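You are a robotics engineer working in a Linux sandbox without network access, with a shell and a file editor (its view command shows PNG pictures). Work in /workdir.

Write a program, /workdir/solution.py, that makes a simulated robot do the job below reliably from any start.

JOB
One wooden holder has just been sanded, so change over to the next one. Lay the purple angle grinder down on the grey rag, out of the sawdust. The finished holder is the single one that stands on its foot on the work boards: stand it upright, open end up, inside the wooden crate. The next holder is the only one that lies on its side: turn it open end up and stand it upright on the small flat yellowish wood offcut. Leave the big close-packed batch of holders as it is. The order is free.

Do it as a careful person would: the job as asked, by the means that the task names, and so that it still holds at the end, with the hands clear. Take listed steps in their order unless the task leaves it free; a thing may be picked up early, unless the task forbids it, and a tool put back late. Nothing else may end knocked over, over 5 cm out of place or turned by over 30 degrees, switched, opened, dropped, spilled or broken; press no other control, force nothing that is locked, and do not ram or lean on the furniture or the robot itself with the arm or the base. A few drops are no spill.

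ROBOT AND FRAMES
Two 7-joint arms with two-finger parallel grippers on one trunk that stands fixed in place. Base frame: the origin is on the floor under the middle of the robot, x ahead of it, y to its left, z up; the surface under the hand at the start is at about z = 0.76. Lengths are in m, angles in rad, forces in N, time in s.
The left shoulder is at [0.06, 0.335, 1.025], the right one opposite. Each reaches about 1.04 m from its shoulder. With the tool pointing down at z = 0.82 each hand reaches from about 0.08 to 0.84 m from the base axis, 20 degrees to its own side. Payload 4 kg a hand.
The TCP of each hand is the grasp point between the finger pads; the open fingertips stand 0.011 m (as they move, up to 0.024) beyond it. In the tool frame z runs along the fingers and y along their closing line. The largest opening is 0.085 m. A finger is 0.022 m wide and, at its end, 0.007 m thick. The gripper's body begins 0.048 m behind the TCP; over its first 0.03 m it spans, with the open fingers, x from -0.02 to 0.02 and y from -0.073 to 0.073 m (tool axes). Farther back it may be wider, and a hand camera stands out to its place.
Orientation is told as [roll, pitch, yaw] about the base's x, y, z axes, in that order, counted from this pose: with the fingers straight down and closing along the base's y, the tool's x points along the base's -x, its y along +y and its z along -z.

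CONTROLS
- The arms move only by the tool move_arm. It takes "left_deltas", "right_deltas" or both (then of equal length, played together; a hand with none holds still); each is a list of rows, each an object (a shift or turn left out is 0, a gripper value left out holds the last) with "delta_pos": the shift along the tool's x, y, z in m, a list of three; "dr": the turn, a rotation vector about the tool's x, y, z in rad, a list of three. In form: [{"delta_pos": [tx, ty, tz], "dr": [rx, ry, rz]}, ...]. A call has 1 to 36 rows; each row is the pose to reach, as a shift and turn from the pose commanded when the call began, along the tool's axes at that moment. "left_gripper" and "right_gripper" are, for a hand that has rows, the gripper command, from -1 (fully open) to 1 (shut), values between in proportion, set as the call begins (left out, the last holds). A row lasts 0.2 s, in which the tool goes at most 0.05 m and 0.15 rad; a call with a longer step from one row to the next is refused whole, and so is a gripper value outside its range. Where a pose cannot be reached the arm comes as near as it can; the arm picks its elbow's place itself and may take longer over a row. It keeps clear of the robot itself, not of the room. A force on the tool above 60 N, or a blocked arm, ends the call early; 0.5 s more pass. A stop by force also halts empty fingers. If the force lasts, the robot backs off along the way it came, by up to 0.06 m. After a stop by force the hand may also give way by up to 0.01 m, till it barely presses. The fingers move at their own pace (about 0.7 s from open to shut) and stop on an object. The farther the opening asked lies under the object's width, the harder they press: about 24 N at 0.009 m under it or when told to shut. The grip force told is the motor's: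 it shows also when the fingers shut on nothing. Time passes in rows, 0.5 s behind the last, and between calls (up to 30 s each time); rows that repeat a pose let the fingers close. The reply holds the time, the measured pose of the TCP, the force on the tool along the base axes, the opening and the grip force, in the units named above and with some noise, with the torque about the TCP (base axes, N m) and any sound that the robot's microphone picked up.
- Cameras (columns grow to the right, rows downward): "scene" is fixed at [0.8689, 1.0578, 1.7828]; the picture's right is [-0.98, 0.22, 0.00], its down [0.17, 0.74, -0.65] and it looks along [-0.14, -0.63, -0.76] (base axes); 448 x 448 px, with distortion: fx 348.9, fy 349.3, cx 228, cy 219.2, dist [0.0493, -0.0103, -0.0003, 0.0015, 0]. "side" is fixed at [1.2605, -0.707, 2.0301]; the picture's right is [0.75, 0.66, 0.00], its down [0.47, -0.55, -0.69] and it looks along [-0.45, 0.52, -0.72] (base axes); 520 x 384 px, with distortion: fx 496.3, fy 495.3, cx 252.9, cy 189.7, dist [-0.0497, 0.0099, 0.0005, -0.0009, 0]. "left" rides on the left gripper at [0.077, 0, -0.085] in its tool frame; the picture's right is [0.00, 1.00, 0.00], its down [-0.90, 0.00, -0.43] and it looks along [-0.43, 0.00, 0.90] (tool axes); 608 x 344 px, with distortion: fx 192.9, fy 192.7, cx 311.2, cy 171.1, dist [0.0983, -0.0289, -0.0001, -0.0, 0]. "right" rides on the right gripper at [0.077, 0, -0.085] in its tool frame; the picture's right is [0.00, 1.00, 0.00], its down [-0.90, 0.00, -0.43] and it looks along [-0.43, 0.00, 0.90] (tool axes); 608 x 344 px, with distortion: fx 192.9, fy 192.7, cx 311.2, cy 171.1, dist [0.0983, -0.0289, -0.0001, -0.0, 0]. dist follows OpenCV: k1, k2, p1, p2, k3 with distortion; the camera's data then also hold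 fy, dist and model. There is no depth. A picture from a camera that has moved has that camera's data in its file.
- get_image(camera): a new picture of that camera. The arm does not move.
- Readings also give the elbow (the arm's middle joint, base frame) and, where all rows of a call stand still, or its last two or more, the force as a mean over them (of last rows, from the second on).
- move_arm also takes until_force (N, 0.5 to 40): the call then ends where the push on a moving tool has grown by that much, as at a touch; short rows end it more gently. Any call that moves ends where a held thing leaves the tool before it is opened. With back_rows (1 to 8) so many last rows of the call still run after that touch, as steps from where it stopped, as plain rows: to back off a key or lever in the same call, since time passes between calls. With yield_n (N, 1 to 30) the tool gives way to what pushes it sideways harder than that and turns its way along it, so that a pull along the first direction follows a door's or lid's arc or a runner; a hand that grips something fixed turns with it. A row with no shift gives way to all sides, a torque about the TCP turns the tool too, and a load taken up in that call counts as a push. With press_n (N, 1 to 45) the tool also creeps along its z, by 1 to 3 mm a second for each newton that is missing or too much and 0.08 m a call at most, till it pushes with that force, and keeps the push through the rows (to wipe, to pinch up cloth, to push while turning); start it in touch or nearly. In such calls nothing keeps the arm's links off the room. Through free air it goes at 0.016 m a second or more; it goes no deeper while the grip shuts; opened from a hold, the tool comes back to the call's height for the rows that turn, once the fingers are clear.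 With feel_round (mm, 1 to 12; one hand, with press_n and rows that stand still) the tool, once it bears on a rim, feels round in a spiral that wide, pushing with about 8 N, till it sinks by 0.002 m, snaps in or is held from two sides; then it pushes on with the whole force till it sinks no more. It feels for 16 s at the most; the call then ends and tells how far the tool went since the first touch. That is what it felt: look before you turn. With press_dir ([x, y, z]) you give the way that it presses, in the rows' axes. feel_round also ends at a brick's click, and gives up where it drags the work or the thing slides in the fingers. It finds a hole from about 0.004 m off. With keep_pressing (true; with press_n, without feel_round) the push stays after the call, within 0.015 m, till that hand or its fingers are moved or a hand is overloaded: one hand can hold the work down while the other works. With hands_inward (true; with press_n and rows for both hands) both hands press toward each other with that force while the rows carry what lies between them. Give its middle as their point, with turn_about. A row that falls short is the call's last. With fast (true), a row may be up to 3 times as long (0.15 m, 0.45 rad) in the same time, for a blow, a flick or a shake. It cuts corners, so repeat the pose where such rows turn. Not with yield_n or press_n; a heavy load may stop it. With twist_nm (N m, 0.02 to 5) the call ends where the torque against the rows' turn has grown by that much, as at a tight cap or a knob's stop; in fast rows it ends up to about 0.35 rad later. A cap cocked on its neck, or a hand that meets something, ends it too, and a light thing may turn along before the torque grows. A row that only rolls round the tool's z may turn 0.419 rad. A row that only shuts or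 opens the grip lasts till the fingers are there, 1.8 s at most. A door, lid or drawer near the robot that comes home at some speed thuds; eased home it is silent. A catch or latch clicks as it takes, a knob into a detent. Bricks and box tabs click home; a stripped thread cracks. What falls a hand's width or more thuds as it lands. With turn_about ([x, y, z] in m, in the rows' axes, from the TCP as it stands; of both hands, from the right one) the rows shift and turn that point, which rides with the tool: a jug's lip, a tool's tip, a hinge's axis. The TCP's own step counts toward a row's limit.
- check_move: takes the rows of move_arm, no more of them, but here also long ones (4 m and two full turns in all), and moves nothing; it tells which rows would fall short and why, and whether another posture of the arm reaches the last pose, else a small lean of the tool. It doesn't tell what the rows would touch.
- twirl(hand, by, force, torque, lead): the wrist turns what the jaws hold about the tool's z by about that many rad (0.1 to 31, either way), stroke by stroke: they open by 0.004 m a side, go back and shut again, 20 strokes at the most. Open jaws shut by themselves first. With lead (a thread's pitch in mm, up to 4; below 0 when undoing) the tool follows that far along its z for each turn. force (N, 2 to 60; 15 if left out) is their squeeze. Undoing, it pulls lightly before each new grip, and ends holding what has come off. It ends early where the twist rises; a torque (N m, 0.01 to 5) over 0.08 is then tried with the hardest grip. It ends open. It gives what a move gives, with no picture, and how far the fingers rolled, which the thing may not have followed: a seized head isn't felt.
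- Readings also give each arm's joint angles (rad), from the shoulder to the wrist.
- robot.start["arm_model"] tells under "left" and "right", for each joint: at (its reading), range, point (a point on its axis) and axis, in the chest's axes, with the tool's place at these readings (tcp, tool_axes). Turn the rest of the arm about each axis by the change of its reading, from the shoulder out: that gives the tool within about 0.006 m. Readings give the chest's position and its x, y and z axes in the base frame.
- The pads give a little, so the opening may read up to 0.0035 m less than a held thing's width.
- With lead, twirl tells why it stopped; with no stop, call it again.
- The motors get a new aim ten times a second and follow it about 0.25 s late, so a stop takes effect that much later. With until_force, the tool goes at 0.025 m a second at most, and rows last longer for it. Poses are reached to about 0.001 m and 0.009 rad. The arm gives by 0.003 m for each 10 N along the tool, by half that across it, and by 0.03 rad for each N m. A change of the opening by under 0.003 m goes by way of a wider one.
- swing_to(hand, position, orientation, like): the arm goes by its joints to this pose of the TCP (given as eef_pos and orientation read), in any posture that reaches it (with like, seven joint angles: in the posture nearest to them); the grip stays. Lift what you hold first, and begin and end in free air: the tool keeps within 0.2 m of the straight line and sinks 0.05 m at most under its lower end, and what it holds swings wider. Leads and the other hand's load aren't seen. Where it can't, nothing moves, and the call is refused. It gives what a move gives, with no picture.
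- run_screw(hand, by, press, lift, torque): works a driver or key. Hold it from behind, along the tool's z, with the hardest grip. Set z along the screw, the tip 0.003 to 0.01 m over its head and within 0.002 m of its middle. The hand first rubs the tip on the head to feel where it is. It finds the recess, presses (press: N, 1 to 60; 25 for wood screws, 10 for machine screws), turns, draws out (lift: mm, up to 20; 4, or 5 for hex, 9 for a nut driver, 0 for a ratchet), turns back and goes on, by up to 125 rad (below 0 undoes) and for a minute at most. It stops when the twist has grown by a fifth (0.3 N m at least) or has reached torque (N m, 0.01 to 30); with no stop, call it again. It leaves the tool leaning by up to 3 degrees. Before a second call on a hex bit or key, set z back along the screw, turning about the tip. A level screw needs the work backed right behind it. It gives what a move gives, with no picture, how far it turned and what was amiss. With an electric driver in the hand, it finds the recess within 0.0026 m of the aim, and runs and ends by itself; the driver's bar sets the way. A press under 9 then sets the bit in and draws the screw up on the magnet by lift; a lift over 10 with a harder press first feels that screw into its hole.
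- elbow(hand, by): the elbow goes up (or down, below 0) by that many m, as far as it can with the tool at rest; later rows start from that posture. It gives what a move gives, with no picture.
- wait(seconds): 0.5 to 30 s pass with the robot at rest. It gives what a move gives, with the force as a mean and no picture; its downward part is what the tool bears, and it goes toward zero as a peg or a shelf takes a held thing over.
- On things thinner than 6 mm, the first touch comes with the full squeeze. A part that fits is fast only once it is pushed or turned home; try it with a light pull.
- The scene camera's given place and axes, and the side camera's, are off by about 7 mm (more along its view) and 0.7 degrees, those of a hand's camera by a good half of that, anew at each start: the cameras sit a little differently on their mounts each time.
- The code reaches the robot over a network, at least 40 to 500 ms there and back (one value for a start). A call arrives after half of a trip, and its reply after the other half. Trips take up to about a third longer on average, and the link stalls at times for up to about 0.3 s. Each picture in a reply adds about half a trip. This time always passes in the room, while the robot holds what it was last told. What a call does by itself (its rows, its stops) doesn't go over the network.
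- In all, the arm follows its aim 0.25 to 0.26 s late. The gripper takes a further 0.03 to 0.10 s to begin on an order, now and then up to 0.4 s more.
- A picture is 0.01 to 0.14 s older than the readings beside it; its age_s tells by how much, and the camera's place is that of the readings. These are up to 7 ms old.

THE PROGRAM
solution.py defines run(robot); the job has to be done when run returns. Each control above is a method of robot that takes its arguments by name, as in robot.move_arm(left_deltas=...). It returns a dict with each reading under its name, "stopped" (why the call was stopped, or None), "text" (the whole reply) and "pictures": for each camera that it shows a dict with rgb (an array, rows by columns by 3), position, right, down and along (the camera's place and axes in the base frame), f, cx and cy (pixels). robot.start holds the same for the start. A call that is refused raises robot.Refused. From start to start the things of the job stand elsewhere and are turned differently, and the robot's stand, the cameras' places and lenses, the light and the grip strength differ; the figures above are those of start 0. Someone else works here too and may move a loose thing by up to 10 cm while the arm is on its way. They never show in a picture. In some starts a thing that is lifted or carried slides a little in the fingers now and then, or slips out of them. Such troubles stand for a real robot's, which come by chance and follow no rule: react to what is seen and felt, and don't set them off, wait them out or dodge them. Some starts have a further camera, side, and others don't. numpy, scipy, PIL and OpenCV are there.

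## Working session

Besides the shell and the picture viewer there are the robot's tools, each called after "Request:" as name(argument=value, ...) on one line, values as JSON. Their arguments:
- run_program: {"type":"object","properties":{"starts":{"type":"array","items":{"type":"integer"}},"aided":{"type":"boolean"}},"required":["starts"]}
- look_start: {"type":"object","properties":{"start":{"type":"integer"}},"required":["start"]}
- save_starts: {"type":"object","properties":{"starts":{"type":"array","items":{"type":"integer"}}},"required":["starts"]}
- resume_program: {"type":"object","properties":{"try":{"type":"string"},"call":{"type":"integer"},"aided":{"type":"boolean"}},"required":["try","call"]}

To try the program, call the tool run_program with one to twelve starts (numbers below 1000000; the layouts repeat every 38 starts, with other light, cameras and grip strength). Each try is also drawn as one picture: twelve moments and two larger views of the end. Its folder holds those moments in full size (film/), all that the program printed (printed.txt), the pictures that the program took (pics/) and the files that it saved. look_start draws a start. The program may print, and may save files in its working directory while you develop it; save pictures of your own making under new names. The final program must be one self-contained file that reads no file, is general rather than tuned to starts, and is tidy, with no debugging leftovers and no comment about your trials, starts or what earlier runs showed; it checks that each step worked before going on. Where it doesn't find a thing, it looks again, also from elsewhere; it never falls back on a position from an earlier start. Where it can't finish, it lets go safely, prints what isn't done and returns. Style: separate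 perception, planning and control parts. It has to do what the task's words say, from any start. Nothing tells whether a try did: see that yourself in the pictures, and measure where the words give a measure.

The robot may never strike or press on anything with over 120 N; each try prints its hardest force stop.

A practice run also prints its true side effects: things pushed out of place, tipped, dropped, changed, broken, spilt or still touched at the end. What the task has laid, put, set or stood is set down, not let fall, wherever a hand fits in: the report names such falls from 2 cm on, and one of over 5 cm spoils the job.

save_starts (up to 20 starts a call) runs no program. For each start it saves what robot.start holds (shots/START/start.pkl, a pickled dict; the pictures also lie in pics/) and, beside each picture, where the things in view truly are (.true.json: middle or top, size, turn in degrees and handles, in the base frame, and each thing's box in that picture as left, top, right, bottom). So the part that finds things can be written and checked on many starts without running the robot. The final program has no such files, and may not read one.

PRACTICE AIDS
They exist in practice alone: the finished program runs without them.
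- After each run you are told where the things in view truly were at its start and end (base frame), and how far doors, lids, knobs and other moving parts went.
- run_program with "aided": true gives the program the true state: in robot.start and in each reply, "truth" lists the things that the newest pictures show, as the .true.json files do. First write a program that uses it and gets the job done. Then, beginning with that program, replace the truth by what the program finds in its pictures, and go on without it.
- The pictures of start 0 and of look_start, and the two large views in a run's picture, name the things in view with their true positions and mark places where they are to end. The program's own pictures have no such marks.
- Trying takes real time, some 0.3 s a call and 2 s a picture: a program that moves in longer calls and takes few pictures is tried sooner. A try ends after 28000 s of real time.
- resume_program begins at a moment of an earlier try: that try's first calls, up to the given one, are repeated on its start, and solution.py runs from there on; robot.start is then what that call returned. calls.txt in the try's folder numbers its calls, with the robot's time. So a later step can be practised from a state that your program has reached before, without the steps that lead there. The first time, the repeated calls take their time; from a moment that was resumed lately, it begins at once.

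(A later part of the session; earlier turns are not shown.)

```bash
cd /workdir && cat src/10_base* src/50_plan*
```

```text
"""Change-over at a sanding bench.

The finished holder goes upright into the crate, the lying holder upright onto
the offcut, and the angle grinder onto the rag.

Parts: shapes and frames, perception, planning, control, and the job itself.
Lengths are in metres and angles in radians, in the robot's base frame.
"""
import copy
import itertools
from contextlib import suppress
from dataclasses import dataclass, replace
from functools import cached_property

import cv2
import numpy as np
from scipy.optimize import least_squares
from scipy.spatial.transform import Rotation, Slerp

# =============================================================================
# Shapes and frames
# =============================================================================

UP = np.array([0.0, 0.0, 1.0])
deg = np.radians

HOLDER_HALF = 0.059            # half the length, from the middle to foot or mouth
HOLDER_FOOT = 0.029            # half the width at the foot
HOLDER_MOUTH = 0.035           # half the width at the mouth
HOLDER_WALL = 0.005
HOLDER_FLOOR = -0.044          # the inner floor, along the axis
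HOLDER_GROOVES = (-0.034, -0.018, 0.018, 0.034)    # pale rings, along the axis
STANCES = ("standing", "lying", "inverted")
HOLDER_TAPER = np.arctan((HOLDER_MOUTH - HOLDER_FOOT) / (2 * HOLDER_HALF))

CRATE_HALF = np.array([0.20, 0.15])
CRATE_HEIGHT = 0.21
CRATE_WALL = 0.012
CRATE_POST = 0.025
CRATE_FLOOR = 0.012

OFFCUT_HEIGHT = 0.022
OFFCUT_OUTLINE = np.array([(-43, 15), (-1, 42), (37, 37), (43, 9), (39, -30), (0, -41), (-36, -29)]) / 1000

# The grinder's x runs along its body towards the head, its y towards the sanding pad.
GRINDER_RADIUS = 0.030
GRINDER_TAIL, GRINDER_SEAM, GRINDER_NECK, GRINDER_NOSE = -0.122, -0.027, 0.090, 0.153
GRINDER_PAD = np.array([0.122, 0.058, 0.0])
GRINDER_PAD_RADIUS = 0.055
GRINDER_LYING_HEIGHT = 0.034   # of its axis

MAX_OPENING = 0.085

HOLDERS = ("next", "finished")
NAMES = {"finished": "finished holder", "next": "next holder", "grinder": "grinder", "crate": "crate",
         "offcut": "offcut"}


class Trouble(Exception):
    """A step did not work out; the job decides whether to try it again."""


class NoPlan(Trouble):
    """A step cannot be done as things stand."""


def unit(v):
    return np.asarray(v, float) / np.linalg.norm(v)


def wrap(angle, period=2 * np.pi):
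    return (angle + period / 2) % period - period / 2


def level(heading):
    """The horizontal unit vector with this heading."""
    return np.array([np.cos(heading), np.sin(heading), 0.0])


def heading_of(v):
    return np.arctan2(v[..., 1], v[..., 0])


def gap(a, b):
    """The horizontal distance between two points."""
    return np.linalg.norm(np.asarray(a)[..., :2] - np.asarray(b)[..., :2], axis=-1)


def turn(rotvec):
    return cv2.Rodrigues(np.asarray(rotvec, float))[0]


def rotvec_of(R):
    return Rotation.from_matrix(R).as_rotvec()


class Pose:
    """A rigid frame, or an array of them: the columns of R are the axes, p is the origin."""

    def __init__(self, p=(0.0, 0.0, 0.0), R=np.eye(3)):
        self.p = np.array(p, float)
        self.R = np.array(np.broadcast_to(R, self.p.shape + (3,)), float)

    @classmethod
    def stack(cls, poses):
        return cls([pose.p for pose in poses], [pose.R for pose in poses])

    def __getitem__(self, index):
        return Pose(self.p[index], self.R[index])

    def __len__(self):
        return len(self.p)

    def __matmul__(self, other):
        return Pose(self.p + (self.R @ other.p[..., None])[..., 0], self.R @ other.R)

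    def inverse(self):
        return Pose(-self.R.T @ self.p, self.R.T)

    def place(self, points):
        """Points of this frame in the base frame."""
        origin = self.p if self.p.ndim == 1 else self.p[..., None, :]
        return np.asarray(points) @ np.swapaxes(self.R, -1, -2) + origin

    def local(self, points):
        return (np.asarray(points) - self.p) @ self.R

    def shifted(self, by):
        return Pose(self.p + by, self.R)

    def backed(self, distance):
        return self.shifted(-distance * self.z)

    def spun(self, angle):
        """Turned about the vertical through its origin."""
        return Pose(self.p, turn(angle * UP) @ self.R)

    @property
    def z(self):
        return self.R[..., 2]

    @property
    def yaw(self):
        return heading_of(self.R[..., 0])


def flat_pose(x, y, z, yaw):
    return Pose((x, y, z), turn(yaw * UP))


def tool_axes(heading, lean, roll=0.0):
    """A tool that points down, leaning towards a heading, with its camera on top."""
    z = np.sin(lean) * level(heading) - np.cos(lean) * UP
    x = np.cos(lean) * level(heading) + np.sin(lean) * UP
    return np.column_stack([x, np.cross(z, x), z]) @ turn(roll * UP)


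def in_crate(crate, points):
    return np.all(np.abs(crate.local(points)[..., :2]) < CRATE_HALF, -1)


def holder_width(along):
    """Half the holder's width at this distance from its middle towards the mouth."""
    return (HOLDER_FOOT + HOLDER_MOUTH) / 2 + along * np.tan(HOLDER_TAPER)


def holder_pose(stance, x, y, yaw, ground):
    """A holder at rest; its z runs from foot to mouth. Lying, yaw is the heading of z."""
    if stance == "standing":
        return flat_pose(x, y, ground + HOLDER_HALF, yaw)
    if stance == "inverted":
        return Pose((x, y, ground + HOLDER_HALF), turn(yaw * UP) @ turn([np.pi, 0, 0]))
    return Pose((x, y, ground + holder_width(0.0)),
                turn(yaw * UP) @ turn([0, np.pi / 2 - HOLDER_TAPER, 0]))


def stance_of(pose):
    return "standing" if pose.z[2] > 0.7 else "inverted" if pose.z[2] < -0.7 else "lying"


def upright(pose):
    return pose.z[2] > np.cos(deg(8))


def fingertip(opening):
    """How far the fingers' ends stand beyond the TCP."""
    return 0.011 + 0.013 * (1 - (opening / MAX_OPENING) ** 2)


def hand_balls(opening):
    """The hand and wrist as balls (x, y, z, radius) in the tool frame."""
    half, tip = opening / 2, fingertip(opening)
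    balls = []
    for sx, sy in itertools.product((-1, 1), repeat=2):
        for back, radius in ((0.004, 0.004), (0.014, 0.005), (0.024, 0.005), (0.034, 0.005)):
            balls.append((sx * (0.011 - radius), sy * (half + radius), tip - back, radius))
        balls += [(sx * 0.005, sy * (half + 0.009), tip - 0.044, 0.010),
                  (sx * 0.005, sy * (half + 0.019), tip - 0.054, 0.013),
                  (sx * 0.006, sy * (half * 0.6 + 0.012), -0.056, 0.013),
                  (sx * 0.005, sy * (half * 0.3 + 0.044), -0.079, 0.016),
                  (-0.043, sy * 0.009, -0.099 + sx * 0.009, 0.012)]
    balls += [(0.0, y, -0.069, 0.021) for y in (-0.02, 0.0, 0.02)]
    balls += [(0.026 * np.cos(a), 0.026 * np.sin(a), -0.092, 0.012)
              for a in np.arange(12) * np.pi / 6]
    balls += [(0.0, 0.0, z, 0.040) for z in np.arange(-0.12, -0.27, -0.02)]
    balls += [(0.0, 0.0, -0.31, 0.065)]
    return np.array(balls)


CAMERA_BALLS = np.array([(x, side * y, z, 0.02) for side in (-1, 0, 1)
                         for x, y, z in ((0.085, 0.015, -0.096), (0.06, 0.0, -0.11), (0.056, 0.03, -0.15))])


# =============================================================================
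# Planning: reach, clearance and routes
# =============================================================================

APPROACH = 0.09         # the hand comes in, and backs out, this far along its fingers
VIEW_DISTANCE = 0.31
LEAST_CLEARANCE = 0.010
GOOD_CLEARANCE = 0.035
STRETCH = 0.006         # the last bit of the arm's reach, used only where nothing else will do
SHOULDER_TORQUE = 34.8                # N m
ARM_WEIGHTS = (19.4, 18.9, 10.4)      # N: the arm's own weight, shared out to elbow, wrist and TCP
FOREARM_BALL = np.array([(0.0, 0.0, 0.0, 0.055)])


@dataclass
class Box:
    pose: Pose
    half: tuple
    flare: float = 0.0    # how much wider it gets per unit of its height

    def distance(self, points):
        x, y, z = np.moveaxis(self.pose.local(points), -1, 0)
        wider = self.flare * np.clip(z, -self.half[2], self.half[2])
        x, y, z = np.abs(x) - self.half[0] - wider, np.abs(y) - self.half[1] - wider, np.abs(z) - self.half[2]
        outside = np.sqrt(x.clip(0) ** 2 + y.clip(0) ** 2 + z.clip(0) ** 2)
        return outside + np.minimum(np.maximum(np.maximum(x, y), z), 0)


def slab(top):
    """All of the bench up to this height."""
    return Box(Pose((0.8, 0.3, top - 0.5)), (1.0, 1.5, 0.5))


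def holder_boxes(holder):
    return [Box(holder, (holder_width(0.0), holder_width(0.0), HOLDER_HALF), np.tan(HOLDER_TAPER))]


def crate_boxes(crate):
    (x, y), z, wall, post = CRATE_HALF, CRATE_HEIGHT / 2, CRATE_WALL / 2, CRATE_POST / 2
    parts = [((side * (x - wall), 0, z), (wall, y, z)) for side in (-1, 1)]
    parts += [((0, side * (y - wall), z), (x, wall, z)) for side in (-1, 1)]
    parts += [((a * (x - CRATE_WALL - post), b * (y - CRATE_WALL - post), z), (post, post, z))
              for a in (-1, 1) for b in (-1, 1)]
    return [Box(crate @ Pose(centre), half) for centre, half in parts]


def grinder_boxes(grinder):
    return [Box(grinder @ Pose(((GRINDER_TAIL + 0.06) / 2, 0, 0)), ((0.06 - GRINDER_TAIL) / 2, 0.031, 0.033)),
            Box(grinder @ Pose(((GRINDER_NOSE + 0.06) / 2, 0, 0)), ((GRINDER_NOSE - 0.06) / 2, 0.04, 0.04)),
            Box(grinder @ Pose(GRINDER_PAD), (GRINDER_PAD_RADIUS, 0.016, GRINDER_PAD_RADIUS))]


def offcut_boxes(offcut):
    return [Box(offcut @ Pose((0, 0, OFFCUT_HEIGHT / 2)), (0.041, 0.041, OFFCUT_HEIGHT / 2))]


def rag_boxes(rag, ground, height=0.03):
    (x, y), size, angle = cv2.minAreaRect(rag.outline)
    return [Box(flat_pose(x, y, ground, deg(angle)), (size[0] / 2 - 0.015, size[1] / 2 - 0.015, height))]


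HOLDER_BALLS = np.array([(a * (holder_width(z) - 0.008), b * (holder_width(z) - 0.008), z, 0.009)
                         for a, b in itertools.product((-1, 0, 1), repeat=2)
                         for z in (-0.05, -0.025, 0.0, 0.025, 0.05)])
GRINDER_BALLS = np.array(
    [(x, 0, 0, 0.032) for x in np.arange(GRINDER_TAIL + 0.025, GRINDER_NOSE - 0.02, 0.025)]
    + [(*(GRINDER_PAD + 0.042 * np.array([np.cos(a), 0, np.sin(a)])), 0.014) for a in np.arange(10) * np.pi / 5])


def balls_in(frame, balls):
    return np.column_stack([frame.place(balls[:, :3]), balls[:, 3]])


def clearance(poses, balls, boxes):
    """For each pose, the least distance between balls that ride with it and the boxes."""
    centres = poses.place(balls[:, :3])
    least = np.full(centres.shape[:-2], 1.0)
    low, high = centres.reshape(-1, 3).min(0), centres.reshape(-1, 3).max(0)
    for box in boxes:
        if np.linalg.norm(box.pose.p - box.pose.p.clip(low, high)) < np.linalg.norm(box.half) + 0.15:
            least = np.minimum(least, np.min(box.distance(centres) - balls[:, 3], -1))
    return least


def tightness(clear, least=LEAST_CLEARANCE, good=GOOD_CLEARANCE):
    """A cost: 0 with good clearance, 1 with the least allowed, infinite below it."""
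    return np.where(clear < least, np.inf, ramp(clear, good, least) ** 2)


@dataclass
class Scene:
    """What is known of the bench."""

    ground: float
    crate: Pose
    finished: Pose
    next: Pose
    offcut: Pose
    grinder: Pose
    rag: Rag
    bench: BenchMap

    def boxes(self, *without):
        """Boxes round all that a hand must keep clear of, but for the parts named."""
        parts = {"bench": [slab(self.ground - 0.008)],
                 "crate": crate_boxes(self.crate), "finished": holder_boxes(self.finished),
                 "next": holder_boxes(self.next), "offcut": offcut_boxes(self.offcut),
                 "grinder": grinder_boxes(self.grinder), "rag": rag_boxes(self.rag, self.ground)}
        return [box for name, boxes in parts.items() if name not in without for box in boxes]


class Reach:
    """What one arm can reach with its elbow up."""

    def __init__(self, start, side):
        model = start["arm_model"][side]
        self.side = side
        self.mirror = 1 if side == "left" else -1
        joints = np.array([model["point"][1], model["point"][3], model["point"][5], model["tcp"]])
        self.shoulder = np.array(start["chest position"]) + np.array(start["chest axes"]).T @ joints[0]
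        self.upper, self.fore, self.hand = np.linalg.norm(np.diff(joints, axis=0), axis=1)
        self.nearest, self.farthest = 0.29, self.upper + self.fore - STRETCH - 0.002
        self.tried = []     # tool poses at which the hand has gone for a thing

    def _span(self, tool):
        return tool.backed(self.hand).p - self.shoulder

    def joints(self, tool, like=None):
        """The joint angles; of the wrist's two postures, the less wound one, or the one nearer to `like`."""
        span = self._span(tool)
        length, heading = np.linalg.norm(span, axis=-1), heading_of(span)
        a, b = self.upper, self.fore
        elbow = np.pi - np.arccos(np.clip((a * a + b * b - length ** 2) / (2 * a * b), -1, 1))
        lift = np.arccos(span[..., 2] / length) - np.arccos(
            np.clip((a * a + length ** 2 - b * b) / (2 * a * length), -1, 1))
        angles = np.stack([heading, lift + elbow], -1)
        forearm = Rotation.from_euler("ZY", angles.reshape(-1, 2)).as_matrix().reshape(tool.R.shape)
        m = np.swapaxes(forearm, -1, -2) @ tool.R * (-1, -1, 1)
        wrist = np.stack([self.mirror * np.arctan2(m[..., 1, 2], m[..., 0, 2]), np.arccos(m[..., 2, 2].clip(-1, 1)),
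                          self.mirror * np.arctan2(m[..., 2, 1], -m[..., 2, 0])], -1)
        flipped = wrap(wrist * (1, -1, 1) + (np.pi, 0, np.pi))
        if like is None:
            flip = np.abs(flipped[..., ::2]).max(-1) + 1.0 < np.abs(wrist[..., ::2]).max(-1)
        else:
            wrist, flipped = (like[4:] + wrap(angles - like[4:]) for angles in (wrist, flipped))
            flip = np.abs(flipped - like[4:]).sum(-1) < np.abs(wrist - like[4:]).sum(-1)
        return np.concatenate([np.stack([-self.mirror * heading, lift, 0 * lift, elbow], -1),
                               np.where(flip[..., None], flipped, wrist)], -1)

    def tools(self, joints):
        """The tool's poses at rows of joint angles."""
        heading, lift, elbow = -self.mirror * joints[:, 0], joints[:, 1], joints[:, 3]
        upper, fore = (Rotation.from_euler("ZY", np.column_stack([heading, pitch])) for pitch in (lift, lift + elbow))
        R = (fore * Rotation.from_euler("ZYZ", joints[:, 4:] * (self.mirror, 1, self.mirror))).as_matrix() * (-1, -1, 1)
        return Pose(self.shoulder + upper.apply(self.upper * UP) + fore.apply(self.fore * UP), R).backed(-self.hand)

    def way(self, start, goal, like):
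        """Close-set poses from start to goal: straight, or joint by joint where the wrist would wind up."""
        count = 3 + int(np.linalg.norm(goal.p - start.p) / 0.012 + angle_between(start, goal) / 0.06)
        straight = self.within(between(start, goal, np.linspace(0, 1, count)))
        first, last = self.joints(start, like), self.joints(goal)
        joints = self.joints(straight, (first + last) / 2)
        if np.abs(np.diff(np.vstack([first, joints, last]), axis=0)).max() < 0.25 and np.abs(joints[:, 5]).max() < 2.0:
            return straight
        return self.tools(np.linspace(first, last, 3 + int(np.abs(last - first).sum() / 0.05)))

    def cost(self, tool):
        """How awkward a pose is; infinite if it is out of reach."""
        length, q = np.linalg.norm(self._span(tool), axis=-1), self.joints(tool)
        roll, bend = np.abs(q[..., 4::2]).max(-1), np.abs(q[..., 5])
        cost = (0.5 * ramp(length, self.farthest - 0.03, self.farthest) ** 2 + ramp(length, 0.40, self.nearest) ** 2
                + 0.08 * roll + ramp(roll, 1.9, 2.7) + ramp(bend, 1.6, 1.95) + 0.4 * ramp(q[..., 5], 0.4, 0.0)
                + ramp(np.abs(q[..., 0]), 1.2, 2.0) + 2 * ramp(q[..., 1], 0.15, -0.35) + 4 * (length > self.farthest))
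        able = (length > self.nearest) & (length < self.farthest + STRETCH) & (roll < 2.7) & (bend < 1.95)
        return np.where(able, cost, np.inf)

    def elbow(self, tool):
        swing, lift = np.moveaxis(self.joints(tool)[..., :2] * (-self.mirror, 1), -1, 0)
        return self.shoulder + self.upper * np.stack(
            [np.sin(lift) * np.cos(swing), np.sin(lift) * np.sin(swing), np.cos(lift)], -1)

    def payload(self, tool):
        """The weight that the shoulder's motor can lift at this pose, besides the arm's own."""
        points = [self.elbow(tool), tool.backed(self.hand).p, tool.p]
        outward = self._span(tool) * (1, 1, 0)
        outward /= np.linalg.norm(outward, axis=-1, keepdims=True)
        levers = [np.sum((point - self.shoulder) * outward, -1) for point in points]
        return (SHOULDER_TORQUE - np.tensordot(ARM_WEIGHTS, levers, 1)) / np.maximum(levers[-1], 0.1)

    def within(self, tool, margin=0.0):
        """The pose, shifted level towards or away from the shoulder if it is out of reach."""
        span = self._span(tool)
        flat = np.linalg.norm(span[..., :2], axis=-1)
        limits = [np.sqrt(np.maximum(r * r - span[..., 2] ** 2, 0.01))
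                  for r in (self.nearest - 0.01 + margin, self.farthest + 0.002 - margin)]
        return tool.shifted(span * (1, 1, 0) * (np.clip(flat, *limits) / flat - 1)[..., None])

    def eased(self, tool):
        """The pose brought within reach, and turned about the TCP if the wrist cannot bend that far."""
        for _ in range(3):
            tool = self.within(tool)
            joints = self.joints(tool)
            if abs(joints[5]) > 1.93:
                joints[5] = joints[5].clip(-1.85, 1.85)
                tool = Pose(tool.p, self.tools(joints[None]).R[0])
        return self.within(tool)

    def heading_to(self, point):
        return heading_of(np.asarray(point)[..., :2] - self.shoulder[:2])


def travel_cost(joints, other_joints):
    return 0.12 * np.abs(joints - other_joints).sum(-1)


def whole_hand(opening=MAX_OPENING, load=None):
    return np.vstack([hand_balls(opening), CAMERA_BALLS] + ([] if load is None else [load]))


def repeat_cost(reach, tools):
    """If a thing is still where the hand went for it, that move has failed, and another is worth trying."""
    return 1.5 * sum((np.linalg.norm(tools.p - tried.p, axis=-1) < 0.02)
                     & (np.sum(tools.R * tried.R, (-1, -2)) > 1 + 2 * np.cos(deg(15))) for tried in reach.tried)


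def access_cost(reach, tools, boxes, opening=MAX_OPENING):
    """The cost of coming in to each of these poses along the fingers, or of backing out of it."""
    cost = reach.cost(tools) + repeat_cost(reach, tools)
    hand = whole_hand(opening)
    worst = np.zeros_like(cost)
    for back in np.linspace(0, APPROACH, 4):
        able = np.isfinite(cost + worst)
        if able.any():
            worst[able] = np.maximum(worst[able], tightness(clearance(tools[able].backed(back), hand, boxes)))
    able = np.isfinite(cost + worst)
    if able.any():
        wrist, elbow = tools[able].backed(reach.hand).p, reach.elbow(tools[able])
        forearm = Pose([wrist + share * (elbow - wrist) for share in (0.25, 0.5, 0.75)])
        worst[able] += tightness(clearance(forearm, FOREARM_BALL, boxes).min(0))
    return cost + worst + 0.3 * reach.cost(reach.within(tools.backed(APPROACH)))


def between(start, end, shares):
    """Poses on the straight way from one to the other."""
    shares = np.asarray(shares, float)[:, None]
    spin = Rotation.from_rotvec(shares * rotvec_of(end.R @ start.R.T)).as_matrix()
    return Pose(start.p + shares * (end.p - start.p), spin @ start.R)


def angle_between(a, b):
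    return np.linalg.norm(rotvec_of(a.R.T @ b.R))


def plan_route(reach, start, like, goal, balls, boxes, above):
    """Legs to the goal, each an array of close-set poses: up, across above a given height, and down."""
    def straight(a, b):
        return reach.within(between(a, b, np.linspace(0, 1, 3 + int(np.linalg.norm(b.p - a.p) / 0.012))))

    def room(leg):
        return clearance(leg, balls, boxes).min()

    def raised(end, height, back, lean):
        """Leaning the tool outwards as it rises keeps the wrist within reach."""
        if end.p[2] < height:
            end = Pose(end.backed(back).p, turn(lean * np.cross(level(reach.heading_to(end.p)), UP)) @ end.R)
        return reach.eased(end.shifted(max(height - end.p[2], 0) * UP))

    leaving, arriving = (min(room(end), GOOD_CLEARANCE) - 0.003 for end in (start, goal))
    direct = reach.way(start, goal, like)
    if np.linalg.norm(direct.p - start.p, axis=1).max() < 0.06 and room(direct) >= min(leaving, arriving):
        return [direct]
    best, best_slack, below = None, -np.inf, boxes + [slab(above)]
    heights = np.arange(min(start.p[2], goal.p[2]), max(1.30, start.p[2] + 0.01), 0.02)
    for leans, height, back in itertools.product(deg([(0, 0), (15, 0), (0, 15), (25, 25)]), heights, (0.0, 0.06)):
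        a, b = (raised(end, height, back, lean) for end, lean in zip((start, goal), leans))
        legs = [straight(start, a), reach.way(a, b, like), straight(b, goal)]
        slack = min(room(legs[0]) - leaving, room(legs[2]) - arriving,
                    clearance(legs[1], balls, below).min() - GOOD_CLEARANCE + 0.005)
        if slack >= 0:
            return legs
        if slack > best_slack + 0.002 * leans.any():
            best, best_slack = legs, slack
    if best_slack < min(0.002 - min(leaving, arriving), -0.002):
        raise Trouble("no clear way")
    return best


def out_of_sight(tools, points, balls, crate):
    """For each tool pose, the share of the points that its camera cannot see past the hand, its load and the crate."""
    cameras = tools @ CAMERA_IN_TOOL
    rays = (points - cameras.p[:, None]) @ cameras.R
    hidden = (np.abs(rays[..., 0]) > 1.3 * rays[..., 2]) | (np.abs(rays[..., 1]) > 0.8 * rays[..., 2])
    rays /= np.linalg.norm(rays, axis=-1, keepdims=True)
    for centre, radius in zip(CAMERA_IN_TOOL.local(balls[:, :3]), balls[:, 3] + 0.008):
        if centre[2] > 0.02:
            hidden |= rays @ centre > np.sqrt(max(centre @ centre - radius ** 2, 0))
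    if crate is not None:
        hidden |= [hidden_by(crate, eye, points) for eye in cameras.p]
    return hidden.mean(1)


def outline_points(scene, name):
    """Some points round a thing that a picture of it should show."""
    if name == "crate":
        return scene.crate.place([(*corner, CRATE_HEIGHT + 0.001) for corner, _ in rectangle(*CRATE_HALF)]
                                 + [(*np.add(*side) / 2, CRATE_HEIGHT + 0.001) for side in rectangle(*CRATE_HALF)])
    middle = np.r_[scene.rag.middle, scene.ground] if name == "rag" else getattr(scene, name).p
    radius = 0.11 if name in ("rag", "grinder") else 0.045
    return middle + radius * np.array([level(a) for a in np.arange(8) * np.pi / 4]) + 0.02 * UP


def search_height(scene, name):
    """A hand that keeps above this height cannot meet the thing, wherever it has got to."""
    return scene.ground + (CRATE_HEIGHT if name == "crate" else 2 * HOLDER_HALF)


def brink_cost(scene, points):
    """What is carried is kept over the bench, where it can be picked up again if it slips."""
    return 4 * ramp(scene.bench.margin(points), 0.07, 0.0)


def plan_viewpoints(reach, like, scene, name, count, opening, load):
    """Tool poses from which the camera has a thing in plain view, from well apart."""
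    balls, boxes = whole_hand(opening, load), scene.boxes() + [slab(search_height(scene, name))]
    points = outline_points(scene, name)
    target = points.mean(0)
    options = []
    for side, slant, raised in itertools.product(deg(np.arange(-80, 81, 20)), deg((0, 15, 30, 45)), deg((15, 0))):
        heading = reach.heading_to(target) + side
        axes = tool_axes(heading, slant + raised)
        eye = target - VIEW_DISTANCE * (np.sin(slant) * level(heading) - np.cos(slant) * UP)
        options.append(Pose(eye - axes @ CAMERA_IN_TOOL.p, axes))
    tools = reach.within(Pose.stack(options), 0.03)
    eyes, joints = (tools @ CAMERA_IN_TOOL).p, reach.joints(tools)
    cost = (reach.cost(tools) + tightness(clearance(tools, balls, boxes), 0.03, 0.06)
            + 4 * out_of_sight(tools, points, balls, scene.crate) + (load is not None) * brink_cost(scene, tools.p))
    chosen = []
    while len(chosen) < count and np.isfinite(cost.min()):
        best = np.argmin(cost + travel_cost(joints, like))
        chosen.append(tools[best])
        apart = np.linalg.norm(eyes - eyes[best], axis=1)
        like, cost = joints[best], cost + 3 * tightness(apart, 0.05, 0.7 * VIEW_DISTANCE) ** 0.5
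    return chosen


def plan_glance(reach, like, scene, name, tool, balls, boxes):
    """A pose on the way to the tool's from which the camera sees a support past the held thing."""
    forward = unit((tool.z + tool.R[:, 0]) * (1, 1, 0))
    across = np.cross(UP, forward)
    heights = (0.23, 0.28) if name == "crate" else (0.04, 0.08, 0.13)
    options, detours = [], []
    for back, side, up, yaw, dip in itertools.product((0, 0.06, 0.12, 0.18), (0, 0.08, -0.08), heights,
                                                      deg((0, 22, -22, 45, -45)), deg((0, 20, 40, 55))):
        shift = side * across - back * forward + up * UP
        options.append(Pose(tool.p + shift, turn(yaw * UP) @ turn(dip * across) @ tool.R))
        detours.append(4 * np.linalg.norm(shift))
    tools = Pose.stack(options)
    joints = reach.joints(tools)
    detours += travel_cost(joints, like) + 3 * travel_cost(joints, reach.joints(tool))
    cost = (reach.cost(tools) + tightness(clearance(tools, balls, boxes), 0.02, 0.05) + brink_cost(scene, tools.p)
            + 10 * out_of_sight(tools, outline_points(scene, name), balls, scene.crate) + detours)
    if not np.isfinite(cost.min()):
        raise Trouble(f"no place to look at the {NAMES[name]} from")
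    return tools[np.argmin(cost)]


@dataclass
class Transfer:
    """With the tool at `pick`, bring a thing to `target`: by a "drag" or "slide", to a "rest" or to its "place"."""

    pick: Pose
    target: Pose
    kind: str


def plan_slide(reach, scene, name, balls, picks, pick_costs, onward_cost, kind="slide"):
    """A straight slide of a thing along the boards, to where the cost of going on with it is least.

    It comes no nearer to anything that it is close to already, and never passes over the rag."""
    thing = getattr(scene, name)
    grips, opening = thing.inverse() @ picks, MAX_OPENING * (kind == "slide")
    things = scene.boxes(name, "bench", "rag") + rag_boxes(scene.rag, scene.ground, 0.3)
    at_first = [min(clearance(thing, balls, [box]), 0.010) - 0.002 for box in things]
    best, plan = np.inf, None
    for heading in deg(np.arange(0, 360, 7.5)):
        targets = Pose(thing.p + np.outer(np.arange(0.02, 0.36, 0.02), level(heading)), thing.R)
        squeeze = [tightness(np.minimum.accumulate(clearance(targets, balls, [box])), least, 0.03)
                   for box, least in zip(things, at_first)]
        cost = 5 * gap(targets.p, thing.p) + np.max(squeeze, 0) + brink_cost(scene, targets.p)
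        hopeful = cost + pick_costs.min() < best
        if not hopeful.any():
            continue
        targets = targets[hopeful]
        cost = ((cost[hopeful] + onward_cost(targets))[:, None] + pick_costs
                + access_cost(reach, targets[:, None] @ grips, scene.boxes(name, "rag"), opening))
        if cost.min() < best:
            best = cost.min()
            target, grip = np.unravel_index(np.argmin(cost), cost.shape)
            plan = Transfer(picks[grip], targets[target], kind)
    if plan is None:
        raise NoPlan(f"the {NAMES[name]} can be neither lifted where it is nor slid to a better place")
    return plan
```

```bash
cd /workdir && cat src/52_holder.py src/60_arm.py
```

```text
# =============================================================================
# Planning: moving a holder
# =============================================================================

REGRIP_COST = 2.0
HOLDER_LIFT = 2.6   # N: with less to spare, the outstretched arm can only slide a holder
SAFE_REACH = 0.80   # a holder that falls no farther out than this can be picked up again
SHALLOW = 0.022     # a grip this far back from a lying holder's axis keeps the fingers clear of cloth under it
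# Where fingertips can bear on a holder: half the length and width of that part, and its height over the middle.
TOP_FACE = {"lying": (0.025, 0.010, 0.032), "inverted": (0.010, 0.010, 0.051), "standing": (0.026, 0.026, 0.059)}


@dataclass
class Places:
    """Poses at which a holder may be put down, with a cost for each."""

    poses: Pose
    costs: np.ndarray


def holder_grips():
    """Grips across two opposite walls, in the holder's frame, with their costs.

    Held by its middle, an upright holder could slide down a long way without falling out."""
    grips, costs = [], []
    palm = hand_balls(0.066)
    palm = palm[np.abs(palm[:, 1]) < 0.03]
    for lean in (0, 10, 20, 25, 30, 35, 40, 45, 50, 55, 60, 65, 70, 80, 90, 100, 110, 120, 130, 140, 150, 165):
        spots = (0.042, 0.030) if lean < 70 else (0.030, 0.0) if lean <= 100 else (-0.02, -0.04)
        backs = (0.0, 0.012, SHALLOW) if 70 <= lean <= 110 else (0.0, 0.012)
        for along, back, roll in itertools.product(spots, backs, (0.0, np.pi)):
            grip = Pose(along * UP, tool_axes(0.0, deg(lean), roll)).backed(back)
            if clearance(grip, palm, holder_boxes(Pose())) > 0.006 and grip.p[2] < 0.046:
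                grips.append(grip)
                costs.append(15 * back + 8 * abs(along) + 0.1 * (roll > 0) + 1.2 * (back == SHALLOW) + (along == 0))
    return Pose.stack(grips), np.array(costs)


GRIPS, GRIP_COSTS = holder_grips()
QUARTERS = Pose.stack([Pose(R=turn(k * np.pi / 2 * UP)) for k in range(4)])


def from_above(tools):
    return (tools.z[..., 2] < 0.02) & (np.abs(tools.R[..., 2, 1]) < 0.6)


def attitude_cost(tools):
    """The hand is best pointed downwards, with its camera on top."""
    return 3 * ramp(tools.z[..., 2], -0.15, 0.02) + 0.5 * ramp(tools.R[..., 2, 0], 0.0, -0.5)


def holder_access(reach, holders, grips, boxes, like=None):
    """Costs [pose, quarter turn, grip] of the open hand coming to holders at these poses.

    `like` are, for each grip, the joint angles that the arm comes from."""
    cost = np.full((len(holders), 4, len(grips)), np.inf)
    for k in range(4):
        tools = (holders @ QUARTERS[k])[:, None] @ grips
        usable = from_above(tools)
        if usable.any():
            tools = tools[usable]
            cost[:, k][usable] = access_cost(reach, tools, boxes) + attitude_cost(tools)
            if like is not None:
                cost[:, k][usable] += travel_cost(reach.joints(tools), like[np.nonzero(usable)[1]])
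    return cost


def threading_cost(tools, holder):
    """The cost of the open fingers passing close by the holder on their way in."""
    hand = hand_balls(MAX_OPENING)
    room = np.min([clearance(tools.backed(back), hand, holder_boxes(holder)) for back in np.arange(0, 0.06, 0.01)], 0)
    return tightness(room, 0.002, 0.007)


def holder_picks(reach, holder, boxes, slants, offsets=(0.0,)):
    """For each grip, the cost and the tool pose of its best pick, turned by a slant and set aside by an offset."""
    best, picks = np.full(len(GRIPS), np.inf), Pose(GRIPS.p, GRIPS.R)
    for slant, offset, k in itertools.product(slants, offsets, range(4)):
        tools = holder @ QUARTERS[k] @ GRIPS
        tools = Pose(tools.p, turn(slant) @ tools.R) @ Pose((0, offset, 0))
        slant_cost = 8 * np.linalg.norm(slant) + 50 * abs(offset)
        usable = from_above(tools) & (best > slant_cost)
        if not usable.any():
            continue
        tools, cost = tools[usable], np.full(len(GRIPS), np.inf)
        cost[usable] = (access_cost(reach, tools, boxes) + threading_cost(tools, holder) + slant_cost
                        + attitude_cost(tools))
        better = cost < best
        best[better] = cost[better]
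        picks.p[better], picks.R[better] = tools.p[better[usable]], tools.R[better[usable]]
    return best + GRIP_COSTS, picks


def slanted_picks(reach, holder, boxes):
    """Picks that are firm enough for sliding a holder, if not for more."""
    angles = deg((0, 6, -6, 12, -12, 16, -16, 20, -20, 25, -25))
    if stance_of(holder) == "lying":
        return holder_picks(reach, holder, boxes, [spin * UP + roll * holder.z for spin in angles for roll in angles])
    return holder_picks(reach, holder, boxes, np.outer(np.r_[angles, deg((30, -30))], UP), (0.0, 0.005, -0.005))


def nipping_picks(reach, holder, boxes):
    """Costs and poses of the open hand stretched out nearly level, with only the fingers' ends round a holder."""
    middle, body = holder.p + (0.008 if stance_of(holder) == "lying" else 0.044) * UP, holder_boxes(holder)
    shifts = np.array(list(itertools.product(np.arange(-0.07, 0, 0.002), np.arange(-0.03, 0.031, 0.002), [0])))
    tools = [Pose(flat_pose(*middle, heading).place(shifts), tool_axes(heading, lean))
             for heading in reach.heading_to(middle) + deg(np.arange(-24, 25, 4)) for lean in deg((72, 77, 82))]
    tools = Pose(np.concatenate([tool.p for tool in tools]), np.concatenate([tool.R for tool in tools]))
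    slant = np.arccos(np.abs(tools.R[..., 1] @ holder.R[:, :2]).max(1).clip(max=1))
    bite = -body[0].distance(tools.place([(0, side * 0.022, fingertip(0.07)) for side in (-1, 1)])).max(1)
    cost = reach.cost(tools) + 8 * slant + 4 * tightness(bite, 0.004, 0.012) + np.where(slant < deg(28), 0, np.inf)
    few = np.argsort(cost)[:1000]
    return cost[few] + access_cost(reach, tools[few], boxes) + threading_cost(tools[few], holder), tools[few]


def fingertip_poses(reach, holder, boxes):
    """Costs and poses of the shut hand with its fingertips on top of a holder."""
    stance = stance_of(holder)
    length, width, height = TOP_FACE[stance]
    top, along = holder.p + height * UP, unit(holder.R[:, 2 if stance == "lying" else 0] * (1, 1, 0))
    spots = [a * length * along + b * width * np.cross(UP, along) for a, b in itertools.product((-1, 0, 1), repeat=2)]
    tools, costs = [], []
    for side, lean in itertools.product(deg(np.arange(-100, 101, 20)), deg(np.arange(-27, 82, 9))):
        axes = tool_axes(reach.heading_to(top) + side, lean)
        tools += [Pose(top + spot + 0.011 * abs(np.sin(lean)) * UP, axes) for spot in spots]
        costs += [abs(lean) + 30 * np.linalg.norm(spot) for spot in spots]
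    tools = Pose.stack(tools).backed(fingertip(0.0))
    return access_cost(reach, tools, boxes, 0.0) + costs, tools


def sliding_ways(reach, holder, boxes):
    """The ways of moving a holder that cannot be gripped squarely, the surest first: kind, costs and tool poses.

    Drawn by its rim, a standing holder goes over on its side; that is kept for one beyond the fingers' grasp."""
    yield "slide", *slanted_picks(reach, holder, boxes)
    yield "slide", *nipping_picks(reach, holder, boxes)
    if stance_of(holder) != "standing" or gap(holder.p, reach.shoulder) > reach.farthest + reach.hand:
        yield "drag", *fingertip_poses(reach, holder, boxes)


def plan_holder_slide(reach, scene, name):
    """Moves a holder to where it can be gripped squarely."""
    holder, boxes = getattr(scene, name), scene.boxes(name)

    def onward_cost(targets):
        clutter = np.min(gap(targets.p[:, None], scene.bench.bare), 1, initial=0.1) * ~in_crate(scene.crate, targets.p)
        return np.min(holder_access(reach, targets, GRIPS[::3], boxes) + GRIP_COSTS[::3], (1, 2)) + 20 * clutter

    for kind, costs, tools in sliding_ways(reach, holder, boxes):
        few = np.argsort(costs)[:8]
        with suppress(NoPlan):
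            return plan_slide(reach, scene, name, HOLDER_BALLS, tools[few], costs[few], onward_cost, kind)
    raise NoPlan(f"the hand cannot get at the {NAMES[name]}")


def best_places(reach, places, grips, boxes, like=None):
    """For each grip, the cost and the holder's pose of its best placing."""
    cost = holder_access(reach, places.poses, grips, boxes, like) + places.costs[:, None, None]
    cost = cost.reshape(-1, len(grips))
    index, quarter = np.divmod(cost.argmin(0), 4)
    return cost.min(0), places.poses[index] @ QUARTERS[quarter]


def crate_places(reach, scene):
    """Upright on the crate's floor, the middle preferred."""
    spots = scene.crate.place(list(itertools.product(np.linspace(-0.12, 0.12, 13), np.linspace(-0.08, 0.08, 9), [0])))
    spots = spots[np.argsort(gap(spots, reach.shoulder))[:70]]
    poses = Pose.stack([holder_pose("standing", x, y, reach.heading_to((x, y)) + side, scene.ground + CRATE_FLOOR)
                        for x, y, _ in spots for side in deg((0, 18, -18, 36, -36))])
    room = clearance(poses, HOLDER_BALLS, crate_boxes(scene.crate))
    return Places(poses, 2 * gap(poses.p, scene.crate.p) + tightness(room, 0.015, 0.04))


def offcut_places(reach, scene):
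    """Upright on the middle of the offcut; square with it, all four feet bear best."""
    turns = deg(np.arange(-45, 45, 7.5))
    return Places(Pose.stack([holder_pose("standing", *scene.offcut.p[:2], scene.offcut.yaw + angle,
                                          scene.ground + OFFCUT_HEIGHT) for angle in turns]), 0.5 * np.abs(turns))


def resting_places(reach, scene, name, count=12):
    """On bare boards well within reach, for putting a holder down in between; an inverted one is laid on its side."""
    holder = getattr(scene, name)
    stance = stance_of(holder)
    if stance == "inverted" and not in_crate(scene.crate, holder.p):
        stance = "lying"
    spots = np.column_stack([scene.bench.bare, np.full(len(scene.bench.bare), scene.ground + 0.02)])
    room = clearance(Pose(spots), np.zeros((1, 4)), scene.boxes(name, "bench"))
    cost = (tightness(room, 0.08, 0.16) + gap(spots, holder.p) + 3 * np.abs(gap(spots, reach.shoulder) - 0.58)
            + np.where(in_crate(scene.crate, spots), np.inf, 0))
    poses = []
    while count and np.isfinite(cost.min()):
        spot = spots[np.argmin(cost)]
        cost[gap(spots, spot) < 0.06] = np.inf
        count -= 1
        poses += [holder_pose(stance, *spot[:2], yaw, scene.ground)
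                  for yaw in deg(np.arange(0, 360 if stance == "lying" else 90, 15))]
    if not poses:
        raise NoPlan("no bare spot on the boards")
    poses = Pose.stack(poses)
    room = clearance(Pose(poses.p), np.zeros((1, 4)), scene.boxes(name, "bench"))
    return Places(poses, gap(poses.p, holder.p) + 0.5 * tightness(room, 0.05, 0.16))


def plan_holder(reach, scene, name, places):
    """The next transfer of a holder towards the places: directly, or to a rest where it can be taken anew."""
    holder, boxes = getattr(scene, name), scene.boxes(name)
    pick_cost, picks = holder_picks(reach, holder, boxes, np.outer(deg((0, 4, -4, 8, -8)), UP))
    pick_cost[reach.payload(picks) < HOLDER_LIFT] = np.inf
    if not np.isfinite(pick_cost).any():
        return plan_holder_slide(reach, scene, name)
    place_cost, targets = best_places(reach, places, GRIPS, boxes)
    if not np.isfinite(place_cost).any():
        raise NoPlan("the holder's place cannot be reached")
    picking, placing = reach.joints(picks), reach.joints(targets @ GRIPS)
    grip = np.argmin(pick_cost + place_cost + travel_cost(picking, placing))
    direct = pick_cost[grip] + place_cost[grip]
    plan = Transfer(picks[grip], targets[grip], "place")
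    if direct < REGRIP_COST + pick_cost.min() + (place_cost + GRIP_COSTS).min():
        return plan

    takes = np.nonzero(pick_cost < pick_cost.min() + 1.5)[0]
    gives = np.nonzero(place_cost < place_cost.min() + 1.0)[0]
    rests = resting_places(reach, scene, name)
    onward = holder_access(reach, rests.poses, GRIPS[gives], boxes, placing[gives]) + (place_cost + GRIP_COSTS)[gives]
    cost = (REGRIP_COST + pick_cost[takes] + holder_access(reach, rests.poses, GRIPS[takes], boxes, picking[takes])
            + (rests.costs + onward.min((1, 2)).clip(max=20))[:, None, None])
    if not np.isfinite(min(cost.min(), direct)):
        raise NoPlan("no room to take the holder anew")
    if direct + travel_cost(picking, placing)[grip] < cost.min():
        return plan
    rest, quarter, take = np.unravel_index(np.argmin(cost), cost.shape)
    return Transfer(picks[takes[take]], rests.poses[rest] @ QUARTERS[quarter], "rest")


def plan_drawing_in(reach, tool, balls, boxes):
    """A level move that brings a load away from the far edge of the bench before it is raised."""
    headings = reach.heading_to(tool.p) + deg(np.arange(140, 221, 20))
    ways = Pose([tool.p + np.outer(np.arange(0, 0.25, 0.02), level(heading)) for heading in headings], tool.R)
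    room = np.minimum.accumulate(clearance(ways, balls, boxes), 1)
    cost = (tightness(room, min(room[0, 0], 0.02) - 0.002) + reach.cost(ways) + gap(ways.p, tool.p)
            + 10 * np.maximum(gap(ways.p, reach.shoulder) - SAFE_REACH, 0))
    return ways[np.unravel_index(np.argmin(cost), cost.shape)]


def firmly_seated(in_hand):
    """Whether the middle of the pads is well on the holder's walls."""
    return holder_boxes(in_hand)[0].distance(np.zeros(3)) < -0.006


def over_a_rest(scene, name):
    """Whether a held holder would come to rest well if it were lowered straight down."""
    holder = getattr(scene, name)
    rise = holder.p[2] - scene.ground - (HOLDER_HALF if stance_of(holder) != "lying" else holder_width(0.0))
    room = clearance(holder.shifted(-rise * UP), HOLDER_BALLS, scene.boxes(name, "bench", "offcut"))
    return (rise < 0.07 and room > 0.005 and scene.bench.margin(holder.p) > 0.04
            and not np.sin(deg(15)) < abs(holder.z[2]) < np.cos(deg(15)))


def plan_placing(reach, like, scene, name, places, grip):
    """The best of the places for a holder that is held with this grip."""
    cost, targets = best_places(reach, places, Pose.stack([grip]), scene.boxes(name), like[None])
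    if not np.isfinite(cost[0]):
        raise Trouble("the holder cannot be put there as it is held")
    return targets[0]


# =============================================================================
# Control
# =============================================================================

TOOL_DOWN = np.diag([-1.0, 1.0, -1.0])
ROW_SHIFT, ROW_TURN = 0.030, 0.10
CALL_ROWS = 30
CALL_SIZE = 13          # in full-sized rows: the elbow sags as the tool moves, and is raised between calls
SWING_HEIGHT = 1.18
JAM_FORCE = 30.0        # N: more than any load here asks for


class Shortfall(Trouble):
    """The arm cannot follow a way in its present posture."""


class Arm:
    """One arm with its gripper and camera, and its latest readings."""

    def __init__(self, robot, side):
        self.robot, self.side = robot, side
        self.reach = Reach(robot.start, side)
        self.home = Pose((0.45, 0.46 * self.reach.mirror, 1.20), tool_axes(0.0, deg(30)))
        self.mount = Pose()
        self.shut = False
        self._read(robot.start)

    def _read(self, reply):
        def reading(name):
            return np.array(reply[f"{self.side}_{name}"], float)

        axes = Rotation.from_euler("xyz", reading("orientation")).as_matrix() @ TOOL_DOWN
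        self.pose, self.joints, self.elbow = Pose(reading("eef_pos"), axes), reading("joint angles"), reading("elbow")
        self.force = reading("mean force" if f"{self.side}_mean force" in reply else "force")
        self.width = float(reading("width"))
        self.stopped = reply.get("stopped")

    def _command(self, control, **arguments):
        try:
            self._read(control(**arguments))
        except self.robot.Refused as refusal:
            raise Shortfall(f"the robot refused: {refusal}") from refusal

    def _rows(self, poses):
        return {f"{self.side}_deltas": [{"delta_pos": self.pose.local(pose.p).tolist(),
                                         "dr": rotvec_of(self.pose.R.T @ pose.R).tolist()} for pose in poses]}

    def _straight(self, goal):
        return self.reach.within(between(self.pose, goal, np.linspace(0, 1, 40)), -STRETCH + 0.001)

    @staticmethod
    def _calls(leg, pace):
        """The leg cut into calls, each an array of poses for rows that ease in and out."""
        spins = Rotation.from_matrix(leg.R)
        sizes = np.maximum(np.linalg.norm(np.diff(leg.p, axis=0), axis=1) / ROW_SHIFT,
                           (spins[1:] * spins[:-1].inv()).magnitude() / ROW_TURN) / pace
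        progress = np.r_[0, np.cumsum(sizes + 1e-6)]
        calls = int(np.ceil(progress[-1] / min(CALL_ROWS, CALL_SIZE / pace)))
        rows = np.arange(int(np.ceil(progress[-1] / calls)) + 2)
        speeds = np.minimum(1, np.minimum(rows + 1, len(rows) - rows) / 2.5)
        for call in range(calls):
            at = np.minimum((call + np.cumsum(speeds) / speeds.sum()) / calls, 1) * progress[-1]
            yield Pose(np.transpose([np.interp(at, progress, v) for v in leg.p.T]),
                       Slerp(progress, spins)(at).as_matrix())

    def _check_stop(self):
        if self.stopped:
            raise Trouble(f"the arm was stopped: {self.stopped}")

    def _run(self, poses, **manner):
        start = self.pose
        self._command(self.robot.move_arm, **self._rows(poses), **manner)
        self._check_stop()
        if np.linalg.norm(self.force) > JAM_FORCE:
            self.pose = poses[-1]    # rows count from the commanded pose
            self._command(self.robot.move_arm, **self._rows([*poses[-2::-1], start]))
            raise Trouble("the hand has run into something")
        if np.linalg.norm(self.pose.p - poses[-1].p) > 0.025 or angle_between(self.pose, poses[-1]) > 0.2:
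            raise Shortfall("the arm fell short")

    def move(self, goal, pace=1.0):
        for poses in self._calls(self._straight(goal), pace):
            self._run(poses)

    def shift(self, by, pace=1.0):
        self.move(self.pose.shifted(by), pace)

    def stroke(self, by, force):
        """Shifts the tool while it presses downwards with this force."""
        for poses in self._calls(self._straight(self.pose.shifted(by)), 0.2):
            self._run(poses.shifted((self.pose.p[2] - poses.p[0, 2]) * UP), press_n=force,
                      press_dir=(-self.pose.R[2]).tolist())

    def feel_towards(self, goal, force, pace=0.2):
        """Creeps to the goal; tells whether a touch of that force ended the move."""
        for poses in self._calls(self._straight(goal), pace):
            self._command(self.robot.move_arm, until_force=force, **self._rows(poses))
            if self.stopped:
                return True
        return False

    def _check_way(self, poses):
        try:
            reply = self.robot.check_move(**self._rows(poses))
        except self.robot.Refused as refusal:
            raise Shortfall(f"the robot refused: {refusal}") from refusal
        if any("fall short" in key for key in reply):
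            raise Shortfall("the arm would fall short")

    def _raise_elbow(self):
        if np.linalg.norm(self.elbow - self.reach.elbow(self.pose)) > 0.06:
            try:
                self._command(self.robot.elbow, hand=self.side, by=0.3)
            except Shortfall:
                return
            self._check_stop()

    def _follow(self, legs, pace):
        for leg in legs:
            if np.linalg.norm(leg.p - self.pose.p, axis=1).max() > 0.002 or angle_between(leg[-1], self.pose) > 0.015:
                for poses in self._calls(leg, pace):
                    self._check_way(poses)
                    self._run(poses)
                    self._raise_elbow()

    def high(self, pose):
        return self.reach.within(pose.shifted(max(SWING_HEIGHT - pose.p[2], 0) * UP), 0.03)

    def swing(self, goal):
        """Goes by its joints into the posture with the elbow up. Both ends must be high above the bench."""
        self._command(self.robot.swing_to, hand=self.side, position=goal.p.tolist(),
                      orientation=Rotation.from_matrix(goal.R @ TOOL_DOWN).as_euler("xyz").tolist(),
                      like=self.reach.joints(goal).tolist())
        self._check_stop()

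    def _unwind(self, goal, balls, boxes, pace):
        """Rises, and swings into a fresh posture above the goal; by way of home if it has to."""
        ways = [[self._straight(clear), self.reach.within(between(clear, self.high(clear), np.linspace(0, 1, 20)))]
                for clear in (self.pose, self.pose.backed(0.06))]
        way = max(ways, key=lambda legs: min(0.02, *(clearance(leg, balls, boxes).min() for leg in legs)))
        try:
            self._follow(way, pace)
        except Shortfall:
            with suppress(Shortfall):
                self.move(self.high(self.pose), 0.5)
            if self.pose.p[2] < SWING_HEIGHT - 0.05:
                raise
        try:
            self.swing(self.high(goal))
        except Shortfall:
            with suppress(Shortfall):
                self._follow([self._straight(Pose(self.home.p, self.pose.R))], pace)
            self.swing(self.home)

    def travel(self, goal, balls, boxes, above, then=None, pace=1.0):
        """Goes to the goal clear of the boxes, in a posture from which the pose `then` can be reached."""
        wound_up = abs(self.joints[2]) > 1.9 and not self.shut
        for attempt in range(3):
            with suppress(Shortfall):
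                if attempt or wound_up:
                    self._unwind(goal, balls, boxes, pace)
                self._follow(plan_route(self.reach, self.pose, self.joints, goal, balls, boxes, above), pace)
                if then is not None:
                    self._check_way(between(goal, then, (0.5, 1)))
                return
        raise Trouble("the arm cannot get there")

    def set_fingers(self, shut):
        self.shut = shut
        self._command(self.robot.move_arm, **self._rows([self.pose] * 5), **{f"{self.side}_gripper": 1 if shut else -1})

    def pause(self):
        """Lets the fingers settle, and reads them anew."""
        self._command(self.robot.wait, seconds=0.5)

    def sink(self, by):
        """Goes a small step down and stays there a moment, for a steady reading of the force."""
        self._command(self.robot.move_arm, **self._rows([self.pose.shifted(-by * UP)] * 4))

    def look(self, load=None):
        """A view from the hand's camera; `load` are the balls of a held thing that hides part of it."""
        picture = self.robot.get_image(camera=self.side)["pictures"][self.side]
        balls = hand_balls(self.width)
        view = View(picture, balls if load is None else np.vstack([balls, load]))
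        view.pose = view.given @ self.mount
        return view
```

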